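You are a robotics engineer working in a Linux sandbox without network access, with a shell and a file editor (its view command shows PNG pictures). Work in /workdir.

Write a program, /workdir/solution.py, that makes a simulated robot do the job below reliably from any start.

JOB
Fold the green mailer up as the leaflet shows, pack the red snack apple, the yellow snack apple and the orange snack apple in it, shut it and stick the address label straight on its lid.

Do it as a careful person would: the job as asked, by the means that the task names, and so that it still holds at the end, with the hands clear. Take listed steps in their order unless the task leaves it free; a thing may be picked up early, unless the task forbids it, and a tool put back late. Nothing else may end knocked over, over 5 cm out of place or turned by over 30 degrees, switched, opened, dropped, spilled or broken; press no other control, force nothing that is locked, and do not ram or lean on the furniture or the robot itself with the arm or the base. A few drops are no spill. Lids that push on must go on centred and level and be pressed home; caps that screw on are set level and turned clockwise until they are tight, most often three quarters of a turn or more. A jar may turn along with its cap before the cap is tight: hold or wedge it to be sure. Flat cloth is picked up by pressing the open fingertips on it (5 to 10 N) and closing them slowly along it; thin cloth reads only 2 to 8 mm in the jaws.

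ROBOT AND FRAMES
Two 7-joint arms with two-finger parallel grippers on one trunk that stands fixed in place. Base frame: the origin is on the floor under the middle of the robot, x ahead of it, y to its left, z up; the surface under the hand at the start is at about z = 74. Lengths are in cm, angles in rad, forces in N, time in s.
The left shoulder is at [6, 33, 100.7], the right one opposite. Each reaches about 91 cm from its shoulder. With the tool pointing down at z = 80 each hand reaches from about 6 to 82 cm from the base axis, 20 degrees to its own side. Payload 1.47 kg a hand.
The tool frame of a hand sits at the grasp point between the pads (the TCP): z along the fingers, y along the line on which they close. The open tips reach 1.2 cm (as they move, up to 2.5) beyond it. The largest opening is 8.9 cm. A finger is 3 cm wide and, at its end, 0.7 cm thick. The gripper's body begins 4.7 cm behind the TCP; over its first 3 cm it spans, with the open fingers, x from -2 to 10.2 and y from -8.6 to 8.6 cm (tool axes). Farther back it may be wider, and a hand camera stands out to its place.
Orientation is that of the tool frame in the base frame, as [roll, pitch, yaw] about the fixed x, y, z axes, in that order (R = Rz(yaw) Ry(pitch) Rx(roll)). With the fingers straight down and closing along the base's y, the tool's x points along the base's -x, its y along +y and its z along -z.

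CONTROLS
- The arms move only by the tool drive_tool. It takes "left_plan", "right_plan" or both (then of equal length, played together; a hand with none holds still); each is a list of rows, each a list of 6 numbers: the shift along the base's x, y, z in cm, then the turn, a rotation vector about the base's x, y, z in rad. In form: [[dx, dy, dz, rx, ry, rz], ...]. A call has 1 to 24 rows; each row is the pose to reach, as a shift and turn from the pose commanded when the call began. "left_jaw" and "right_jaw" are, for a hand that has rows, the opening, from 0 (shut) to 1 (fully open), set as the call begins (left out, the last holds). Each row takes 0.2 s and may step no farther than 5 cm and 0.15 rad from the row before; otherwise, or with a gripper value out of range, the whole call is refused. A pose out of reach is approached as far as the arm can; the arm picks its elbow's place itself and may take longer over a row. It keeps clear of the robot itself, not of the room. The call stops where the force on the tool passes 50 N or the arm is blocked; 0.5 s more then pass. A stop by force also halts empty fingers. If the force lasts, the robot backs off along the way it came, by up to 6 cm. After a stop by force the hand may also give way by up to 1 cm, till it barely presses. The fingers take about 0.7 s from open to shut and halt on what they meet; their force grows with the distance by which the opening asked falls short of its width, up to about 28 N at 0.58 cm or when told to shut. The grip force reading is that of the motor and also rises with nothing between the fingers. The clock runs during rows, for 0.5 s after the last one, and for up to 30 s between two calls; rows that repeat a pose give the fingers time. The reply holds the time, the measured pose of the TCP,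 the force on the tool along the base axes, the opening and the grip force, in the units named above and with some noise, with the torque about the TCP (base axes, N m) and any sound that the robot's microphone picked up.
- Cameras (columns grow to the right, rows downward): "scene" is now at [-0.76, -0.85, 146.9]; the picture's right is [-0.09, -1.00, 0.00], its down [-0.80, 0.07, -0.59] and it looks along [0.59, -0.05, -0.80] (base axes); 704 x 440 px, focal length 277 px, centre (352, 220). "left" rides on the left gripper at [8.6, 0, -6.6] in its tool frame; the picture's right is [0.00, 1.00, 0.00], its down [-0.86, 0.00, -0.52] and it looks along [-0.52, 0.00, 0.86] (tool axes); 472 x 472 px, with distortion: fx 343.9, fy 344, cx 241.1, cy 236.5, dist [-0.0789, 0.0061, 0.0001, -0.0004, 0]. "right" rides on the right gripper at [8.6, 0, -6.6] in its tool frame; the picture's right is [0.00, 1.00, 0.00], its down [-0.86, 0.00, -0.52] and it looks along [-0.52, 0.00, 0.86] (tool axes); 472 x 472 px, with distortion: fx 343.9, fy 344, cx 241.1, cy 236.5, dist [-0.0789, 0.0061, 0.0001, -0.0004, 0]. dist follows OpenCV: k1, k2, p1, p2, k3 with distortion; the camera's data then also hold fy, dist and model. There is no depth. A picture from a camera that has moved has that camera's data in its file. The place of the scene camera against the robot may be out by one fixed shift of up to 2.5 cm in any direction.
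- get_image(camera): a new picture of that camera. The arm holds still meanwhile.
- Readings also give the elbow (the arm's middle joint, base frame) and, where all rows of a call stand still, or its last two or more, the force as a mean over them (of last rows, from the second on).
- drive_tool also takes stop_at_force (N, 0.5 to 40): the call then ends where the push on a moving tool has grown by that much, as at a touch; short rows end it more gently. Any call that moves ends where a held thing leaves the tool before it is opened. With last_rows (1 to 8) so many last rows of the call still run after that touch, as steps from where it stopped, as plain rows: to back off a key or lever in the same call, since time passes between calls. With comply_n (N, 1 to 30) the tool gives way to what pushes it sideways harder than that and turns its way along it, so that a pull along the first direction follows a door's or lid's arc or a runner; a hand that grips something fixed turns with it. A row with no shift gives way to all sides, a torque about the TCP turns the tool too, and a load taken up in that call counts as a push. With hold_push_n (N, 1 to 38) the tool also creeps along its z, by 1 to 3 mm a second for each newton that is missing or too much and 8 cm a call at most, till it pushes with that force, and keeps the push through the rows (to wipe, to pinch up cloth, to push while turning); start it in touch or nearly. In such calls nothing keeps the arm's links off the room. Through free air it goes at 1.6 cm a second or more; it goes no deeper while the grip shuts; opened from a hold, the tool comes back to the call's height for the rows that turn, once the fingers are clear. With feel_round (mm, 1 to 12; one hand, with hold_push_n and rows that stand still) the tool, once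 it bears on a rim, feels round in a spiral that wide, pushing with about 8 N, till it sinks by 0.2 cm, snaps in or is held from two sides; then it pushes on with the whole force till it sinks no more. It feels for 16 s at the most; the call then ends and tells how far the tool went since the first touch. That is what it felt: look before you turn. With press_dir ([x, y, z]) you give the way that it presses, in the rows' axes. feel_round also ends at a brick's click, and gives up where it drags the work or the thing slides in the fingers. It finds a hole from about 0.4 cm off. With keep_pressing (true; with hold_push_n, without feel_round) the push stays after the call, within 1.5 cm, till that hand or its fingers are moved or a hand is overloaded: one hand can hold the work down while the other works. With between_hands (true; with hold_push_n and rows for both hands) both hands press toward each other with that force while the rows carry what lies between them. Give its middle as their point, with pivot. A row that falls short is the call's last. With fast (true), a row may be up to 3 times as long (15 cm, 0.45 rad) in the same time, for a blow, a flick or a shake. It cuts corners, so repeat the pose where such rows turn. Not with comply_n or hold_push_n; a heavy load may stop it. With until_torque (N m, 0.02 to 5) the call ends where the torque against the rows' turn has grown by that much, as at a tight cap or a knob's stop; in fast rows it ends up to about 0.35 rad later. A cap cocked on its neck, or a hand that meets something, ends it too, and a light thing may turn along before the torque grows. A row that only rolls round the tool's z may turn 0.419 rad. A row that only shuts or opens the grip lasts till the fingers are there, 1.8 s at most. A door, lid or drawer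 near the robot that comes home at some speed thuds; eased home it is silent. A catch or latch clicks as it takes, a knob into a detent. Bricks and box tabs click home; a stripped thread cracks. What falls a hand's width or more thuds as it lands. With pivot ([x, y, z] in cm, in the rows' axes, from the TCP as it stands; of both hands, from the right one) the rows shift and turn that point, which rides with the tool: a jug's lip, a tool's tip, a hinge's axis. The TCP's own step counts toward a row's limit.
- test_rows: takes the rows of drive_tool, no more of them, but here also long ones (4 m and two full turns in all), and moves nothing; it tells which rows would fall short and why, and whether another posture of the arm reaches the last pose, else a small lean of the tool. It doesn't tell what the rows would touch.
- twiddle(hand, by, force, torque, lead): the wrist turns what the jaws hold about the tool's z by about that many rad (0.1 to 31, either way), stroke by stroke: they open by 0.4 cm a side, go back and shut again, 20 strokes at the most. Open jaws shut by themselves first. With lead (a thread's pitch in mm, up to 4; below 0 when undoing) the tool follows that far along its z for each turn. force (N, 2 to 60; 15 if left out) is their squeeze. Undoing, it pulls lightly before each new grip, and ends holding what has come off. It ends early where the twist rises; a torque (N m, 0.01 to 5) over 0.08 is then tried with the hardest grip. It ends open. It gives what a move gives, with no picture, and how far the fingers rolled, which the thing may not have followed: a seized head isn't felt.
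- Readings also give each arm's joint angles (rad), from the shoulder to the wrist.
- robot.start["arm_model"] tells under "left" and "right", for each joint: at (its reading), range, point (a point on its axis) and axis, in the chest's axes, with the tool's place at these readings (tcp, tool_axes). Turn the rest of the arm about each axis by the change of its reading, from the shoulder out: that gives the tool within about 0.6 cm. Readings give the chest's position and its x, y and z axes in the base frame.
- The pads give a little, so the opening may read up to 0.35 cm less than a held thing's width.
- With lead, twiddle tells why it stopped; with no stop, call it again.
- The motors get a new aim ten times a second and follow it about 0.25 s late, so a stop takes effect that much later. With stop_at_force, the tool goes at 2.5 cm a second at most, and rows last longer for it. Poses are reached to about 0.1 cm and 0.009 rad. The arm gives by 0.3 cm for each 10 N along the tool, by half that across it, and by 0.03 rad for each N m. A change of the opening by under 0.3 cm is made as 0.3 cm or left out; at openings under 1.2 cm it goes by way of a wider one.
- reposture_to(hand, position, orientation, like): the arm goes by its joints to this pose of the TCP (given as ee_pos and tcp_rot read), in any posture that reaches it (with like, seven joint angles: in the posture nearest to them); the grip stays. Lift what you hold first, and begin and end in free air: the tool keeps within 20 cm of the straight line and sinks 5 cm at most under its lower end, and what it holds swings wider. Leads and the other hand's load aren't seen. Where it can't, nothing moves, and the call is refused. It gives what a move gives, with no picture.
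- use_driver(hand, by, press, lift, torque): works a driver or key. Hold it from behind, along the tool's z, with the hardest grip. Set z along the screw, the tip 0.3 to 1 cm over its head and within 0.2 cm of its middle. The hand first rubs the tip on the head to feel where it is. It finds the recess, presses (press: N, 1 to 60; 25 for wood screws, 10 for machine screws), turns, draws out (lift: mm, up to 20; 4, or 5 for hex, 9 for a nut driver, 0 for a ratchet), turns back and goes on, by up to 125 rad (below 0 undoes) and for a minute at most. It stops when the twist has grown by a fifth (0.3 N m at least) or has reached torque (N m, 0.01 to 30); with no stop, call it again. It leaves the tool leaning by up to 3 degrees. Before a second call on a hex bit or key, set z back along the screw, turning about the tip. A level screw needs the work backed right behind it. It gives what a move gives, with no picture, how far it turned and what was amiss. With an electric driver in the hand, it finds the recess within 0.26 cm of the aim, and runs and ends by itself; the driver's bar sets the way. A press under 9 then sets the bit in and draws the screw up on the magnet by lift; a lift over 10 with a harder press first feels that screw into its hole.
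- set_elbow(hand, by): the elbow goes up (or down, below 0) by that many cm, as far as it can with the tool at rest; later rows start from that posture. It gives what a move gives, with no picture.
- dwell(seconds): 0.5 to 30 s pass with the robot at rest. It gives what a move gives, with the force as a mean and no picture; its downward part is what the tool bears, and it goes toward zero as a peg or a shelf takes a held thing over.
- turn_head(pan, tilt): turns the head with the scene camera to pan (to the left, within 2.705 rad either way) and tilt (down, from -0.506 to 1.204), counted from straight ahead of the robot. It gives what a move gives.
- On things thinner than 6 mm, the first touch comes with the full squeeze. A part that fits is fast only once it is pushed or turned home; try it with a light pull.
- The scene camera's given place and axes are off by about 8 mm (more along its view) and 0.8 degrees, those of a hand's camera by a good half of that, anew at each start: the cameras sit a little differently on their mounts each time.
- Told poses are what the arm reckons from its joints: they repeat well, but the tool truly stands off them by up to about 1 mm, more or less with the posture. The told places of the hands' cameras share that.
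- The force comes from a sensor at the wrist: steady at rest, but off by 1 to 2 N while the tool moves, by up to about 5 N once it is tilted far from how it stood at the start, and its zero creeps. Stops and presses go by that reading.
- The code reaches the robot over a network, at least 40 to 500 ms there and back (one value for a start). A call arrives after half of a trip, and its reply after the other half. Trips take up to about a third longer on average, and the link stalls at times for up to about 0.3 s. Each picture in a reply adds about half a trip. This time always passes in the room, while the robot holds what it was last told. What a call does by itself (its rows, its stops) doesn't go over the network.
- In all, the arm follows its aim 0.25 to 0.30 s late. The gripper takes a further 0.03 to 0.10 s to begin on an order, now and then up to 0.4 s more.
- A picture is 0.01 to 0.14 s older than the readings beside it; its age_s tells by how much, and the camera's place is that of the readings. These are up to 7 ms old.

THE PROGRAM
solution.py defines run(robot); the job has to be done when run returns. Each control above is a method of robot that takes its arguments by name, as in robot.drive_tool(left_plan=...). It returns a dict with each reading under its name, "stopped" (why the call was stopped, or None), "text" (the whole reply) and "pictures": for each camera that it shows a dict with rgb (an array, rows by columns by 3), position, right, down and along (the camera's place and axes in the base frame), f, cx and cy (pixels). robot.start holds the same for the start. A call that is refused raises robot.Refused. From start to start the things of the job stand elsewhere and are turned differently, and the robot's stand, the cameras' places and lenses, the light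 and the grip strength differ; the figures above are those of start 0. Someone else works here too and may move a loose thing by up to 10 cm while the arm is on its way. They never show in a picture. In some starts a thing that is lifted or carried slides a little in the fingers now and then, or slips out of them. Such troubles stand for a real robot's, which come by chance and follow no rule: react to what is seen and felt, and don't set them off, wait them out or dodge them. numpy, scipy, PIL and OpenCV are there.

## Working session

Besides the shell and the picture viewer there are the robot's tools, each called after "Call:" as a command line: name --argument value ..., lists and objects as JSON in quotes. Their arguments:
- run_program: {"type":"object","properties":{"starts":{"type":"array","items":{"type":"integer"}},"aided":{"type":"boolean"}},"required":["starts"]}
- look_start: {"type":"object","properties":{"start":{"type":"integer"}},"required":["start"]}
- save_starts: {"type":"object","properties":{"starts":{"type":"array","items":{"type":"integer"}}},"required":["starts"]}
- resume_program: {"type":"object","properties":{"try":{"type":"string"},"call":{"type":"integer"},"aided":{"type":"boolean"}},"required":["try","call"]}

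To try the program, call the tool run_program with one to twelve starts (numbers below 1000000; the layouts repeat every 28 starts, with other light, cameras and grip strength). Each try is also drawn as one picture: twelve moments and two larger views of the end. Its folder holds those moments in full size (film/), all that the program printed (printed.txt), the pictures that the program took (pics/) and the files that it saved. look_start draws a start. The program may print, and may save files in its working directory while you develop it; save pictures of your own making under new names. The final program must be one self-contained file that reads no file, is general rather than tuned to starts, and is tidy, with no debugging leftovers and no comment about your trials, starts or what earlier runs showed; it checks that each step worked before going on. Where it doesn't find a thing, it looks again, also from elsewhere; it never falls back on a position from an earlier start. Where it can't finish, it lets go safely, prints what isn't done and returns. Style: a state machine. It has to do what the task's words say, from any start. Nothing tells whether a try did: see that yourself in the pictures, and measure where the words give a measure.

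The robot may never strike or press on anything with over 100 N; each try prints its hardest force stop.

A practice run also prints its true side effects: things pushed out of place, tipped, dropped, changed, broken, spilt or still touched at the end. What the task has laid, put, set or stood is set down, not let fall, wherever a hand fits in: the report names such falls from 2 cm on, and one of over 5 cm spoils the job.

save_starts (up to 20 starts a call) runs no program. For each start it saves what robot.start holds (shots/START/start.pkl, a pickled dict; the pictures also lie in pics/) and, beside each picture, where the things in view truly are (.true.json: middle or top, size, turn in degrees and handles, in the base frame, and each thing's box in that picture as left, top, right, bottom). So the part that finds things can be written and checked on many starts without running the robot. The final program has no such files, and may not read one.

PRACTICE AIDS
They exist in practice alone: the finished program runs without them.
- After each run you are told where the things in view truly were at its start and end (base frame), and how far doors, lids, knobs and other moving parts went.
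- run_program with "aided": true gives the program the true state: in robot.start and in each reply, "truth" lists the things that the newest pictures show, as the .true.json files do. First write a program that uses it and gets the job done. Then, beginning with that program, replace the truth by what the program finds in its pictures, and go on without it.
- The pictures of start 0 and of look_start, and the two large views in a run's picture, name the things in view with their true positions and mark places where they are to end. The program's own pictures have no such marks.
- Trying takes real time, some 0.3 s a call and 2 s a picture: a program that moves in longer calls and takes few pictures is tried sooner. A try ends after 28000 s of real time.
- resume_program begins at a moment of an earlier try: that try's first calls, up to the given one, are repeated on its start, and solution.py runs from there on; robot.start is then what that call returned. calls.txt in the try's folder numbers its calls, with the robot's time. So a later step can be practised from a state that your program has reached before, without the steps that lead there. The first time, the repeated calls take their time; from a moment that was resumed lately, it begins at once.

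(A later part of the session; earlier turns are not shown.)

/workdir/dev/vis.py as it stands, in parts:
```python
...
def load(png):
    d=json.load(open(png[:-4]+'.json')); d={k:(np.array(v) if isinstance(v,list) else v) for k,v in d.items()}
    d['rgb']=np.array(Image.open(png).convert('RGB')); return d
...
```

Call:
run_program --starts '[9]' --aided true

```text
start 9: the program ran to its end; ended at 70 s after 44 calls; force stops 0; side effects: apple label is still touched; picture: runs/041_start9/film.png
truly, at the start (base frame, cm): green mailer middle [54.5, 8.8, 74.1], turned -102.0 degrees; snack apple middle [47.5, -33.2, 76.5], turned 149.0 degrees; green mailer inside top [54.9, 8.7, 74.3], turned -102.0 degrees; snack apple middle [63.2, -27.5, 76.6], turned -23.0 degrees; snack apple middle [69.9, -16.4, 76.6], turned -100.0 degrees; address label middle [60.2, 43.2, 81.5], turned -122.0 degrees; green mailer left front ear middle [48.2, 23.1, 74.1], turned to -0.0 degrees (shut 90.0, open 0.0); green mailer front wall middle [45.4, 10.8, 74.1], turned to 0.0 degrees (shut 90.0, open 0.0); green mailer right inner wall middle [49.9, -12.0, 74.1], turned to 0.0 degrees (shut 90.0, open 0.0); green mailer left outer wall middle [57.5, 22.2, 74.1], turned to -0.0 degrees (shut 90.0, open 0.0); green mailer right wall top middle [50.7, -8.4, 74.1], turned to 0.0 degrees (shut 90.0, open 0.0); green mailer left wall top middle [58.3, 25.9, 74.1], turned to 0.0 degrees (shut 90.0, open 0.0); green mailer right outer wall middle [51.5, -4.7, 74.1], turned to -0.0 degrees (shut 90.0, open 0.0); green mailer right front ear middle [42.8, -1.6, 74.1], turned to -0.0 degrees (shut 90.0, open 0.0); green mailer left inner wall middle [59.1, 29.6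, 74.1], turned to 0.0 degrees (shut 90.0, open 0.0); green mailer left back ear middle [66.2, 19.1, 74.1], turned to 0.0 degrees (shut 90.0, open 0.0)
truly, at the end (base frame, cm): green mailer middle [54.5, 8.8, 74.1], turned -102.0 degrees; snack apple middle [47.5, -33.2, 76.5], turned 149.0 degrees; green mailer inside top [54.9, 8.7, 74.3], turned -102.0 degrees; snack apple middle [69.9, -16.4, 76.6], turned -100.0 degrees; address label middle [57.8, 44.4, 84.6], turned -118.0 degrees; label feeder middle [59.8, 43.5, 79.4], turned -118.0 degrees; green mailer left inner wall middle [59.1, 29.6, 74.1], turned to 0.0 degrees (shut 90.0, open 0.0); green mailer left wall top middle [58.3, 25.9, 74.1], turned to 0.0 degrees (shut 90.0, open 0.0); green mailer left front ear middle [48.2, 23.1, 74.1], turned to -0.0 degrees (shut 90.0, open 0.0); green mailer left outer wall middle [57.5, 22.2, 74.1], turned to -0.0 degrees (shut 90.0, open 0.0); green mailer right lid wing middle [70.1, -6.7, 74.1], turned to 0.0 degrees (shut 90.0, open 0.0); leaflet middle [98.3, -27.9, 87.3], turned -81.0 degrees; green mailer right back ear middle [60.8, -5.5, 74.1], turned to 0.0 degrees (shut 90.0, open 0.0); green mailer right inner wall middle [49.9, -12.0, 74.1], turned to 0.0 degrees (shut 90.0, open 0.0); green mailer left back ear middle [66.2, 19.1, 74.1], turned to 0.0 degrees (shut 90.0, open 0.0); green mailer right wall top middle [50.7, -8.4, 74.1], turned to 0.0 degrees (shut 90.0, open 0.0)
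truly, parts that move: green mailer left front ear turns from 90 (shut) to 0 (open) degrees: -0 at the start, -0 to -0 on the way, -0 at the end; green mailer front wall turns from 90 (shut) to 0 (open) degrees: 0 at the start, 0 to 0 on the way, 0 at the end; green mailer right inner wall turns from 90 (shut) to 0 (open) degrees: 0 at the start, 0 to 0 on the way, 0 at the end; green mailer left outer wall turns from 90 (shut) to 0 (open) degrees: -0 at the start, -0 to -0 on the way, -0 at the end; green mailer right wall top turns from 90 (shut) to 0 (open) degrees: 0 at the start, 0 to 0 on the way, 0 at the end; green mailer left wall top turns from 90 (shut) to 0 (open) degrees: 0 at the start, 0 to 0 on the way, 0 at the end; green mailer right outer wall turns from 90 (shut) to 0 (open) degrees: -0 at the start, -0 to -0 on the way, -0 at the end; green mailer right front ear turns from 90 (shut) to 0 (open) degrees: -0 at the start, -0 to -0 on the way, -0 at the end
ANG  (54.5, 8.8, 74.1, -102.0, 0) 
front t=30.7 l: tip=[ 0.04 -2.93  8.07] F=[-1.3  2.1  0. ] g=0.03
  (0, -1, 0.6) True t=32.3 l: tip=[ 0.11 -3.04  8.05] F=[ 1.1 -1.1  1.8] g=0.03
  (0, 0, 1) True t=34.8 l: tip=[ 0.12 -3.02  8.08] F=[ 3.4 -2.1 -1.9] g=0.03
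  (0, -1, 0) True t=37.3 l: tip=[ 0.1  -3.07  8.07] F=[ 1.8 -1.1 -0.5] g=0.03
  (1, 0, 0) True t=40.0 l: tip=[ 0.46 -3.22  8.04] F=[ 4.  -4.1 -0.2] g=0.03
  (0, -1, -0.6) True t=42.8 l: tip=[ 0.07 -3.06  8.  ] F=[ 2.9 -1.7  1.2] g=0.09
  (0, 1, 0.3) True t=45.4 l: tip=[-0.07 -2.9   8.01] F=[-0.7  0.7 -0.4] g=0.03
steep t=54.9 l: tip=[-0.07 -2.64  8.37] F=[ 4.7 -9.9 10.1] g=0.03
  (0, -1, 0.6) True t=56.8 l: tip=[ 0.02 -2.85  8.38] F=[ 1.8 -1.7  1.4] g=0.09
  (0, 0, 1) True t=59.6 l: tip=[-0.02 -2.69  8.3 ] F=[-0.6 -0.2 -0.6] g=0.03
jerk t=69.7 l: tip=[ 0.34 -5.03 11.13] F=[ -1.4   4.  -15.4] g=0.09
(57.8, 44.4, 84.6, -118.0, 16)
```

```bash
cd /workdir; ls; ls runs | tail -5; ls runs/041_start9 runs/041_start9/pics
```

```text
__pycache__
dev
pics
runs
shots
solution.py
src
start0
039_start7
040_start23
040_start27
040_start7
041_start9
runs/041_start9:
calls.txt
film
film.png
pics
printed.txt
solution.py

runs/041_start9/pics:
000_left.json
000_left.png
000_right.json
000_right.png
000_scene.json
000_scene.png
001_scene.json
001_scene.png
005_right.json
005_right.png
009_left.json
009_left.png
017_left.json
017_left.png
040_left.json
040_left.png
054_scene.json
054_scene.png
055_left.json
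055_left.png
```

```bash
cd /workdir; cat src/a_core.py; cat dev/r.py
```

```text
import math

import cv2
import numpy as np
from scipy.optimize import least_squares
from scipy.spatial.transform import Rotation

X, Y, UP = np.eye(3)
OPEN = 8.89
TABLE = 74.0


class Trouble(Exception):
    """A step did not go as planned."""


# ---------------------------------------------------------------- geometry

def vec(*values):
    return np.array(values, float)


def sin(degrees):
    return math.sin(math.radians(degrees))


def cos(degrees):
    return math.cos(math.radians(degrees))


def norm(v):
    return float(np.linalg.norm(v))


def unit(v):
    return np.asarray(v, float) / norm(v)


def spin(rotvec):
    return Rotation.from_rotvec(rotvec).as_matrix()


def rot(axis, degrees):
    return spin(unit(axis) * math.radians(degrees))


def turn_between(first, second):
    return Rotation.from_matrix(second @ first.T).as_rotvec()


def axes(fingers, camera):
    """Tool axes from the direction of the fingers and the side that the camera is on."""
    z = unit(fingers)
    x = unit(np.asarray(camera, float) - z * (z @ camera))
    return np.column_stack([x, np.cross(z, x), z])


def tip_reach(gap):
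    """How far the fingertips stand out beyond the TCP at an opening."""
    return math.sqrt(5.5 ** 2 - (gap / 2 - 0.9) ** 2) - 2.99


class Pose:
    """Place and axes of a tool in the base frame."""

    def __init__(self, p, R):
        self.p, self.R = np.asarray(p, float), R

    def __add__(self, shift):
        return Pose(self.p + shift, self.R)

    def back(self, distance):
        return self + -distance * self.R[:, 2]

    def turned(self, centre, R):
        return Pose(centre + R @ (self.p - centre), R @ self.R)

    def steps_to(self, goal, step, turn):
        rotvec = turn_between(self.R, goal.R)
        n = max(1, math.ceil(max(norm(goal.p - self.p) / step, norm(rotvec) / turn) - 1e-6))
        return [Pose(self.p + (goal.p - self.p) * i / n, spin(rotvec * i / n) @ self.R)
                for i in range(1, n + 1)]


class Frame:
    """A level frame; mirrored (side -1), it lets one set of moves serve both sides."""

    def __init__(self, x, y, yaw, side=1, z=TABLE):
        self.x, self.y, self.yaw = x, y, yaw
        self.origin = vec(x, y, z)
        self.R = rot(UP, yaw) * vec(side, 1, 1)

    def side(self, side):
        return Frame(self.x, self.y, self.yaw, side)

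    def point(self, *local):
        return self.origin + self.R @ vec(*local)

    def along(self, *local):
        return self.R @ vec(*local)

    def local(self, point):
        return (np.asarray(point) - self.origin) @ self.R

    def tip(self, point, fingers, camera, gap=0.0, pad=None):
        """The pose with the fingertips, or the tip on the side named by pad, at a point."""
        R = axes(self.along(*fingers), self.along(*camera))
        p = self.point(*point) - R[:, 2] * tip_reach(gap)
        if pad is not None:
            p -= R[:, 1] * np.sign(R[:, 1] @ self.along(*pad)) * gap / 2
        return Pose(p, R)


# ---------------------------------------------------------------- the arms

class Kinematics:
    """Forward and inverse kinematics of one arm."""

    def __init__(self, model, chest):
        self.at = np.array(model['at'])
        self.limits = np.array(model['range'])
        self.points = np.array(model['point']) + chest
        self.axes = np.array([unit(a) for a in model['axis']])
        self.tool = Pose(np.array(model['tcp']) + chest, np.array(model['tool_axes']).T)

    def chain(self, q):
        R, shift, points, joint_axes = np.eye(3), np.zeros(3), [], []
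        for point, axis, turn in zip(self.points, self.axes, spin(self.axes * (q - self.at)[:, None])):
            points.append(R @ point + shift)
            joint_axes.append(R @ axis)
            shift = shift + R @ (point - turn @ point)
            R = R @ turn
        return Pose(R @ self.tool.p + shift, R @ self.tool.R), np.array(points), np.array(joint_axes)

    def refine(self, goal, q, rounds):
        """Damped steps toward the goal that also bring the elbow upright."""
        for left in range(rounds, -1, -1):
            now, points, joint_axes = self.chain(q)
            error = np.r_[(goal.p - now.p) / 30, turn_between(now.R, goal.R)]
            if left == 0:
                return q, norm(error)
            J = np.r_[np.cross(joint_axes, now.p - points).T / 30, joint_axes.T]
            inverse = J.T @ np.linalg.inv(J @ J.T + 1e-3 * np.eye(6))
            upright = -0.4 * q[2] * np.eye(7)[2] * (left > 3)
            dq = inverse @ error + upright - inverse @ (J @ upright)
            q = q + dq / max(1, np.abs(dq).max() / 0.4)
            q[:6] = np.clip(q[:6], self.limits[:6, 0] + 0.03, self.limits[:6, 1] - 0.03)

    def posture(self, goal):
        """Joint angles at the goal with the elbow up and the wrist bent down, or None."""
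        reach = goal.p - self.points[0]
        heading = math.atan2(reach[1], reach[0]) * self.axes[0][2]
        for roll in (0.0, 1.2, -1.2):
            q = vec(heading, 0.2, 0, 1.5, roll, 1.1, 0)
            twist = self.chain(q)[0].R.T @ goal.R
            q[6] = -math.atan2(twist[1, 0] - twist[0, 1], twist[0, 0] + twist[1, 1]) * np.sign(
                -self.axes[6] @ self.tool.R[:, 2])
            q, error = self.refine(goal, q, 22)
            if error < 5e-3 and q[5] > 0:
                q[6] = (q[6] + math.pi) % (2 * math.pi) - math.pi
                return q
        return None


class Arm:
    """One arm: its readings, and the rows that take it somewhere."""

    def __init__(self, bot, name, model, chest):
        self.bot, self.name = bot, name
        self.side = 1 if name == 'right' else -1
        self.kinematics = Kinematics(model, chest)
        self.aim = self.pose

    def reading(self, key):
        return np.array(self.bot.reply[f'{self.name}_{key}'], float)

    @property
    def pose(self):
        return Pose(self.reading('ee_pos'), Rotation.from_euler('xyz', self.reading('tcp_rot')).as_matrix())

    @property
    def force(self):
        return self.reading('wrist_force')

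    @property
    def gap(self):
        return float(self.reading('finger_gap'))

    @property
    def tip(self):
        return self.pose.back(-tip_reach(self.gap)).p

    def line(self, *way, step=3.0, turn=0.14):
        """Rows straight through the given poses."""
        rows = [self.aim]
        for pose in way:
            rows += rows[-1].steps_to(pose, step, turn)
        return rows[1:]

    def route(self, goal, *via):
        """Rows through free air: the TCP passes the via points while the joints turn evenly."""
        first, last = self.reading('joint angles'), self.kinematics.posture(goal)
        if last is None:
            raise Trouble(f'the {self.name} arm cannot reach {goal.p.round()}')
        last[6] = np.clip(last[6], -3.0, 3.0)
        points = np.array([self.aim.p, *via, goal.p])
        run = np.r_[0, np.cumsum(np.linalg.norm(np.diff(points, axis=0), axis=1))]
        shares = np.linspace(0, 1, 61)
        turns = [self.kinematics.chain(first + s * (last - first))[0].R for s in shares]
        off_first, off_last = turn_between(turns[0], self.aim.R), turn_between(turns[-1], goal.R)
        dense = [Pose([np.interp(s * run[-1], run, points[:, i]) for i in range(3)],
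                      spin((1 - s) * off_first + s * off_last) @ R) for s, R in zip(shares, turns)]
        cost = np.r_[0, np.cumsum([max(norm(b.p - a.p) / 4.8, norm(turn_between(a.R, b.R)) / 0.146) + 1e-9
                                   for a, b in zip(dense, dense[1:])])]
        rows = []
        for place in np.interp(np.linspace(0, cost[-1], math.ceil(cost[-1]) + 1)[1:], cost, np.arange(61)):
            i = min(int(place), 59)
            a, b, share = dense[i], dense[i + 1], place - i
            rows.append(Pose(a.p + share * (b.p - a.p), spin(share * turn_between(a.R, b.R)) @ a.R))
        return rows

    def move(self, *way, gap=None, step=3.0, turn=0.14, **options):
        return self.bot.play({self: self.line(*way, step=step, turn=turn)}, {self: gap}, **options)

    def travel(self, goal, *via, gap=None):
        return self.bot.play({self: self.route(goal, *via)}, {self: gap})

    def grip(self, gap):
        return self.bot.play({self: [self.aim]}, {self: gap})


class Bot:
    """Both arms, played together."""

    def __init__(self, robot):
        self.robot, self.reply = robot, robot.start
        chest = np.array(robot.start['chest position'])
        self.left, self.right = self.arms = [
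            Arm(self, name, robot.start['arm_model'][name], chest) for name in ('left', 'right')]

    def other(self, arm):
        return self.left if arm is self.right else self.right

    def play(self, plans, gaps=None, **options):
        """Runs the rows. Tells whether a touch that was asked for ended them; any other stop is trouble."""
        count = max(map(len, plans.values()))
        for start in range(0, count, 24):
            call = dict(options)
            rows = {arm: (plan + plan[-1:] * count)[start:min(count, start + 24)] for arm, plan in plans.items()}
            for arm, poses in rows.items():
                call[f'{arm.name}_plan'] = [np.r_[pose.p - arm.aim.p, turn_between(arm.aim.R, pose.R)].tolist()
                                            for pose in poses]
                if gaps and gaps.get(arm) is not None and start == 0:
                    call[f'{arm.name}_jaw'] = min(1.0, gaps[arm] / OPEN)
            self.reply = self.robot.drive_tool(**call)
            stopped = self.reply['stopped']
            short = [arm.name for arm, poses in rows.items() if norm(arm.pose.p - poses[-1].p) > 2.0
                     or norm(turn_between(arm.pose.R, poses[-1].R)) > 0.1]
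            for arm, poses in rows.items():
                arm.aim = arm.pose if stopped or short else poses[-1]
            if stopped and 'stop_at_force' in options:
                return True
            if stopped or short:
                raise Trouble(stopped or f'the {short[0]} arm fell short')
        return False
def look(p, at, up=UP):
    a = unit(vec(*at) - vec(*p)); r = unit(np.cross(a, up)); d = np.cross(a, r)
    R = np.column_stack([r, d, a]) @ np.array([[0, 1, 0], [-0.856, 0, -0.517], [-0.517, 0, 0.856]])
    return Pose(vec(*p) - R @ vec(8.6, 0, -6.6), R)
def label_grip(F, bend, az, reach, x=0, cam=1):
    d = vec(0, cos(bend), -sin(bend)); f, c = X * sin(az) + d * cos(az), X * cos(az) - d * sin(az)
    return F.tip(vec(x, -1.7, 7.5) - reach * d + 1.5 * abs(sin(az)) * -d, f, cam * c)
def trial(b, L, label, name, g, dirs, limit=9):
    L.travel(g + label.along(0, -6, 6), gap=4.4); L.move(g + label.along(0, -3, 1.2)); L.move(g, step=1); L.grip(0); say(name, label, L); truth(b, '', ('left',), False)
    for d in dirs:
        hit = L.move(g + 2.0 * label.along(*unit(d)), step=0.4, stop_at_force=limit); say(f'  {d} {hit}', label, L)
        if not hit: print(truth(b, '', ('scene', 'left'), False).get('L')); return True
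        L.move(g, step=0.5)
    L.grip(4.4); L.move(g + label.along(0, -3, 1.2), g + label.along(0, -6, 6))
def run(robot):
    b = Bot(Dev(robot)); L, R = b.arms
    l = truth(b).get('L', (60.2, 43.2, 0, -122)); label = Frame(l[0], l[1], l[3])
    R.travel(look((62, -25, 100), (92, -35, 88), UP), gap=OPEN); truth(b, '', ('right',), False)
    L.travel(down(45, 42, 102, (1, 0, 0)))
    L.travel(look(label.point(-4, -10, 24), label.point(0, 2, 6), UP)); truth(b, '', ('left',), False)
    D = [(0, -1, 0.6), (0, 0, 1), (0, -1, 0), (1, 0, 0), (0, -1, -0.6), (0, 1, 0.3)]
    if trial(b, L, label, 'front', label_grip(label, 22, 0, 1.3), D): return
    if trial(b, L, label, 'steep', label_grip(label, 45, 0, 0.6), D[:2]): return
    g = label_grip(label, 45, 0, 0.6)
    L.move(g + label.along(0, -3, 1.2), g); L.grip(0)
    b.robot.drive_tool(left_plan=[np.r_[label.along(0, -3, 4), 0, 0, 0].tolist()] * 2, fast=True); b.reply = b.robot.dwell(seconds=0.5); say('jerk', label, L); print(truth(b, '', ('scene', 'left'), False).get('L'))
```

View /workdir/runs/041_start9/pics/005_right.png

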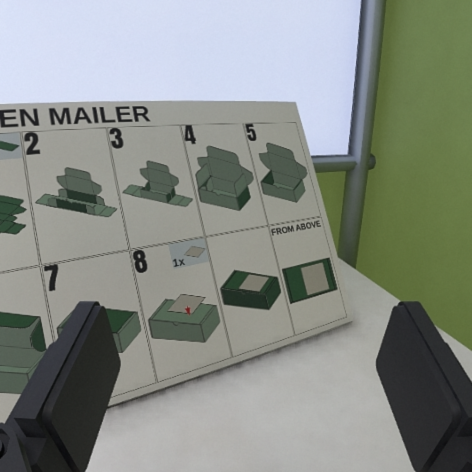

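View /workdir/runs/041_start9/pics/009_left.png

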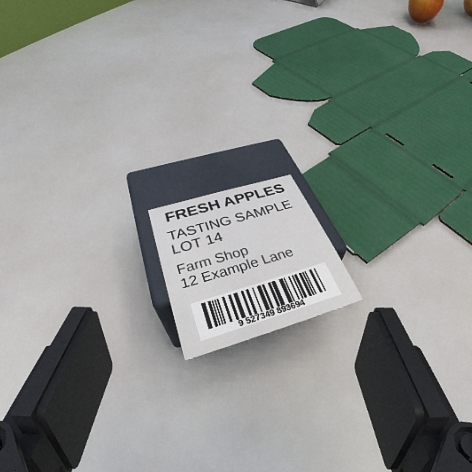

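```bash
cd /workdir; cat runs/041_start9/printed.txt; cat dev/dbg.py; cat dev/b.sh; python3 -c "
import json
d=json.load(open('shots/9/pics/000_scene.true.json'))
print(json.dumps(d,indent=0)[:3000])"
```

```text
ANG  (54.5, 8.8, 74.1, -102.0, 0) 
front t=30.7 l: tip=[ 0.04 -2.93  8.07] F=[-1.3  2.1  0. ] g=0.03
  (0, -1, 0.6) True t=32.3 l: tip=[ 0.11 -3.04  8.05] F=[ 1.1 -1.1  1.8] g=0.03
  (0, 0, 1) True t=34.8 l: tip=[ 0.12 -3.02  8.08] F=[ 3.4 -2.1 -1.9] g=0.03
  (0, -1, 0) True t=37.3 l: tip=[ 0.1  -3.07  8.07] F=[ 1.8 -1.1 -0.5] g=0.03
  (1, 0, 0) True t=40.0 l: tip=[ 0.46 -3.22  8.04] F=[ 4.  -4.1 -0.2] g=0.03
  (0, -1, -0.6) True t=42.8 l: tip=[ 0.07 -3.06  8.  ] F=[ 2.9 -1.7  1.2] g=0.09
  (0, 1, 0.3) True t=45.4 l: tip=[-0.07 -2.9   8.01] F=[-0.7  0.7 -0.4] g=0.03
steep t=54.9 l: tip=[-0.07 -2.64  8.37] F=[ 4.7 -9.9 10.1] g=0.03
  (0, -1, 0.6) True t=56.8 l: tip=[ 0.02 -2.85  8.38] F=[ 1.8 -1.7  1.4] g=0.09
  (0, 0, 1) True t=59.6 l: tip=[-0.02 -2.69  8.3 ] F=[-0.6 -0.2 -0.6] g=0.03
jerk t=69.7 l: tip=[ 0.34 -5.03 11.13] F=[ -1.4   4.  -15.4] g=0.09
(57.8, 44.4, 84.6, -118.0, 16)
# ---- dev helpers (not part of the final program)
np.set_printoptions(precision=2, suppress=True, linewidth=170)
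class Dev:
    def __init__(s, robot):
        s.r = robot; s.start = dict(robot.start); s.start.setdefault('arm_model', MODEL); s.Refused = robot.Refused; s.n = 0
    def __getattr__(s, name):
        f = getattr(s.r, name)
        def call(**kw):
            rep = f(**kw); s.n += 1
            for l in rep['text'].split('\n'):
                if any(w in l.lower() for w in ('sound', 'click', 'out of reach', 'thud')): print('  !!', l[:200])
            if rep.get('stopped') and 'stop_at_force' not in kw: print('  STOP', rep['stopped'][:120])
            return rep
        return call
SHORT = lambda n: n[13:].replace('right ', 'R').replace('left ', 'L').replace(' wall', '').replace('wall ', '').replace(' ear', 'E').replace('lid wing', 'wing')
def truth(b, tag='', cams=('scene',), show=True):
    d = {}
    for c in cams:
        for t in b.robot.get_image(camera=c).get('truth', []):
            if 'now' in t: d[SHORT(t['name'])] = t['now']
            if t['name'] == 'green mailer': d['M'] = (*t['centre'], t['yaw'], t['tilt'])
            if t['name'] == 'snack apple': d.setdefault('A', []).append(t['centre'])
            if t['name'] == 'address label': d['L'] = (*t['centre'], t['yaw'], t['tilt'])
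    if show: print('ANG', tag, d.get('M'), ' '.join(f'{k}={v:.0f}' for k, v in sorted(d.items()) if k not in 'MAL' and abs(v) > 0.9))
    return d
def true_frame(b, tag='', cams=('scene',), default=None):
    m = truth(b, tag, cams).get('M'); return Frame(m[0], m[1], m[3]) if m else default
def say(tag, F, *arms):
    print(f"{tag} t={arms[0].bot.reply['time']}", *[f"{a.name[0]}: tip={F.local(a.tip)} F={np.round(a.force @ F.R, 1)} g={a.gap}" for a in arms])
#!/bin/bash
cd /workdir; cat src/a_core.py dev/model.py dev/dbg.py "$@" > solution.py; python3 -m py_compile solution.py; date +%T
{
"time_s": 0.0,
"things": [
{
"name": "green mailer",
"centre": [
54.5,
8.8,
74.1
],
"size": [
20.6,
11.8,
0.3
],
"yaw": -102.0,
"tilt": 0,
"foot_top_z": [
74.0,
74.3
],
"box": [
317,
200,
391,
249
]
},
{
"name": "snack apple",
"centre": [
47.5,
-33.2,
76.5
],
"size": [
5.2,
5.2,
5.0
],
"yaw": 149.0,
"tilt": 0,
"foot_top_z": [
74.0,
79.0
],
"box": [
486,
249,
507,
268
]
},
{
"name": "green mailer inside",
"top": [
54.9,
8.7,
74.3
],
"size": [
16.2,
9.1
],
"yaw": -102.0
},
{
"name": "snack apple",
"centre": [
63.2,
-27.5,
76.6
],
"size": [
5.3,
5.5,
5.2
],
"yaw": -23.0,
"tilt": 0,
"foot_top_z": [
74.0,
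79.2
],
"box": [
463,
205,
482,
221
]
},
{
"name": "snack apple",
"centre": [
69.9,
-16.4,
76.6
],
"size": [
5.3,
5.6,
5.3
],
"yaw": -100.0,
"tilt": 0,
"foot_top_z": [
74.0,
79.3
],
"box": [
428,
184,
446,
201
]
},
{
"name": "address label",
"centre": [
60.2,
43.2,
81.5
],
"size": [
10.0,
10.0,
0.0
],
"yaw": -122.0,
"tilt": 0,
"foot_top_z": [
81.4,
81.6
],
"box": [
230,
165,
264,
197
]
},
{
"name": "green mailer left front ear",
"centre": [
48.2,
23.1,
74.1
],
"handles": [
[
49.0,
25.0,
74.1
]
],
"moves": "turns",
"axis": [
0.98,
-0.22,
0.0
],
"pivot": [
47.4,
20.6,
74.1
],
"now": -0.0,
"shut_open": [
90.0,
0.0
],
"box": [
294,
223,
317,
244
]
},
{
"name": "green mailer front wall",
"centre": [
45.4,
10.8,
74.1
],
"moves": "turns",
"axis": [
0.22,
0.98,
0.0
],
"pivot": [
48.7,
10.0,
74.1
],
"now": 0.0,
"shut_open": [
90.0,
0.0
],
"box": [
308,
227,
378,
267
]
},
{
"name": "green mailer right inner wall",
"centre": [
49.9,
-12.0,
74.1
],
"handles": [
[
49.3,
-14.6,
74.1
]
],
"moves": "turns",
"axis": [
-0.98,
0.22,
0.0
],
"pivot": [
50.6,
-8.7,
74.1
],
"now": 0.0,
"shut_open": [
90.0,
0.0
],
"box": [
404,
227,
434,
263
]
},
{
"name": "green mailer left outer wall",
"centre": [
57.5,
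22.2,
74.1
],
"moves": "turns",
"axis": [
0.98,
-0.22,
0.0
],
"pivot": [
56.7,
18.9,
74.1
],
"now": -0.0,
"shut_open": [
90.0,
0.0
],
"box": [
297,
194,
332,
227
]
},
{
"name": "green mailer right wall top",
"centre": [
50.7,
-8.4,
74.1
],
"moves": "turns",
"axis": [
-0.98,
0.22,
0.0
],
"pivot": [
50.8,
-8.1,
74.1
],
"now": 0.0,
"shut_open": [
90.0,
0.0
],
"box": [
402,
227,
413,
256
]
},
{
"name": "green mailer left wall top",
"centre": [
58.3,
25.9,
74.1
],
"moves": "turns",
"axis": [
0.98,
-0.22,
0.0
],
"pivot": [
58.2,
25.6,
74.1
],
"now": 0.0,
"shut_open": [
90.0,
0.0
],
"box": [
296,
195,
313,
219
]
},
{
"name": "green mailer right outer wall",
"centre": [
51.5,
-4.7,
74.1
],
"moves": "turns",
"axis": [
-0.98,
0.22,
0.0
],
"pivot": [
52.3,
-1.3,
74.1
],
"now": -0.0,
"shut_open": [
90.0,
0.0
],
"box": [
379,
219,
412,
257
]
},
{
"name": "green mailer right front ear",
"centre": [
42.8,
-1.6,
74.1
],
"handles": [
[
42.7,
-3.7,
74.1
]
],
"moves": "turns",
"axis": [
-0.98,
0.22,
0.0
],
"pivot": [
43.1,
1.0,
74.1
],
"now": -0.0,
"shut_open": [
90.0,
0.0
],
"box": [
370,
249,
394,
270
]
},
{
"name": "green mailer left inner wall",
"centre": [
59.1,
29.6,
74.1
],
"handles
```

```bash
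cd /workdir; cat dev/mont.py; ls runs/038*/pics runs/039*/pics runs/040*/pics | head -120; python3 dev/mont.py dev/m.png 3 1.0 runs/041_start9/pics/017_left.png runs/041_start9/pics/040_left.png runs/041_start9/pics/055_left.png; cat runs/041_start9/calls.txt | head -70
```

```text
import sys
from PIL import Image,ImageDraw
# mont.py out cols scale files...
out,cols,sc=sys.argv[1],int(sys.argv[2]),float(sys.argv[3])
fs=sys.argv[4:]
ims=[Image.open(f).convert('RGB') for f in fs]
ims=[i.resize((int(i.width*sc),int(i.height*sc)),Image.LANCZOS) for i in ims]
w=max(i.width for i in ims);h=max(i.height for i in ims)
W=Image.new('RGB',(w*cols,h*((len(ims)+cols-1)//cols)))
for k,i in enumerate(ims):
    ImageDraw.Draw(i).text((3,3),fs[k].split('/')[-1],fill=(255,255,0))
    W.paste(i,(w*(k%cols),h*(k//cols)))
W.save(out)
runs/038_start7/pics:
343_right.json
343_right.png
345_right.json
345_right.png
347_right.json
347_right.png
349_right.json
349_right.png
351_right.json
351_right.png
352_scene.json
352_scene.png
356_right.json
356_right.png
359_right.json
359_right.png
360_scene.json
360_scene.png
361_left.json
361_left.png
367_left.json
367_left.png
370_left.json
370_left.png
371_right.json
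371_right.png
373_right.json
373_right.png
375_right.json
375_right.png
377_right.json
377_right.png
379_right.json
379_right.png
381_right.json
381_right.png
384_right.json
384_right.png
386_right.json
386_right.png
387_scene.json
387_scene.png
388_left.json
388_left.png

runs/039_start23/pics:
000_left.json
000_left.png
000_right.json
000_right.png
000_scene.json
000_scene.png
001_scene.json
001_scene.png
013_left.json
013_left.png
014_right.json
014_right.png
016_right.json
016_right.png
019_right.json
019_right.png
021_right.json
021_right.png
023_right.json
023_right.png
026_right.json
026_right.png
028_right.json
028_right.png
031_right.json
031_right.png

runs/039_start27/pics:
000_left.json
000_left.png
000_right.json
000_right.png
000_scene.json
000_scene.png
001_scene.json
001_scene.png
012_left.json
012_left.png
014_right.json
014_right.png
016_right.json
016_right.png
018_right.json
018_right.png
020_right.json
020_right.png
022_right.json
022_right.png
025_right.json
025_right.png
027_right.json
027_right.png
029_right.json
029_right.png

runs/039_start4/pics:
000_left.json
000_left.png
000_right.json
000_right.png
000_scene.json
000_scene.png
001_scene.json
001_scene.png
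012_left.json
012_left.png
013_right.json
013_right.png
015_right.json
015_right.png
017_right.json
017_right.png

1 0.1 s get_image
2 5.8 s drive_tool
3 8.8 s drive_tool
4 9.0 s get_image
5 14.3 s drive_tool
6 17.8 s drive_tool
7 18.1 s get_image
8 23.8 s drive_tool
9 26.5 s drive_tool
10 27.7 s drive_tool
11 29.3 s drive_tool
12 30.7 s drive_tool
13 30.9 s get_image
14 32.3 s drive_tool
15 33.3 s drive_tool
16 34.8 s drive_tool
17 35.8 s drive_tool
18 37.3 s drive_tool
19 38.3 s drive_tool
20 40.0 s drive_tool
21 41.1 s drive_tool
22 42.8 s drive_tool
23 44.0 s drive_tool
24 45.4 s drive_tool
25 46.4 s drive_tool
26 47.5 s drive_tool
27 49.2 s drive_tool
28 50.7 s drive_tool
29 51.9 s drive_tool
30 53.5 s drive_tool
31 54.9 s drive_tool
32 55.1 s get_image
33 56.8 s drive_tool
34 58.0 s drive_tool
35 59.6 s drive_tool
36 60.7 s drive_tool
37 62.5 s drive_tool
38 64.3 s drive_tool
39 65.8 s drive_tool
40 67.2 s drive_tool
41 68.4 s drive_tool
42 69.7 s dwell
43 69.9 s get_image
44 70.2 s get_image
```

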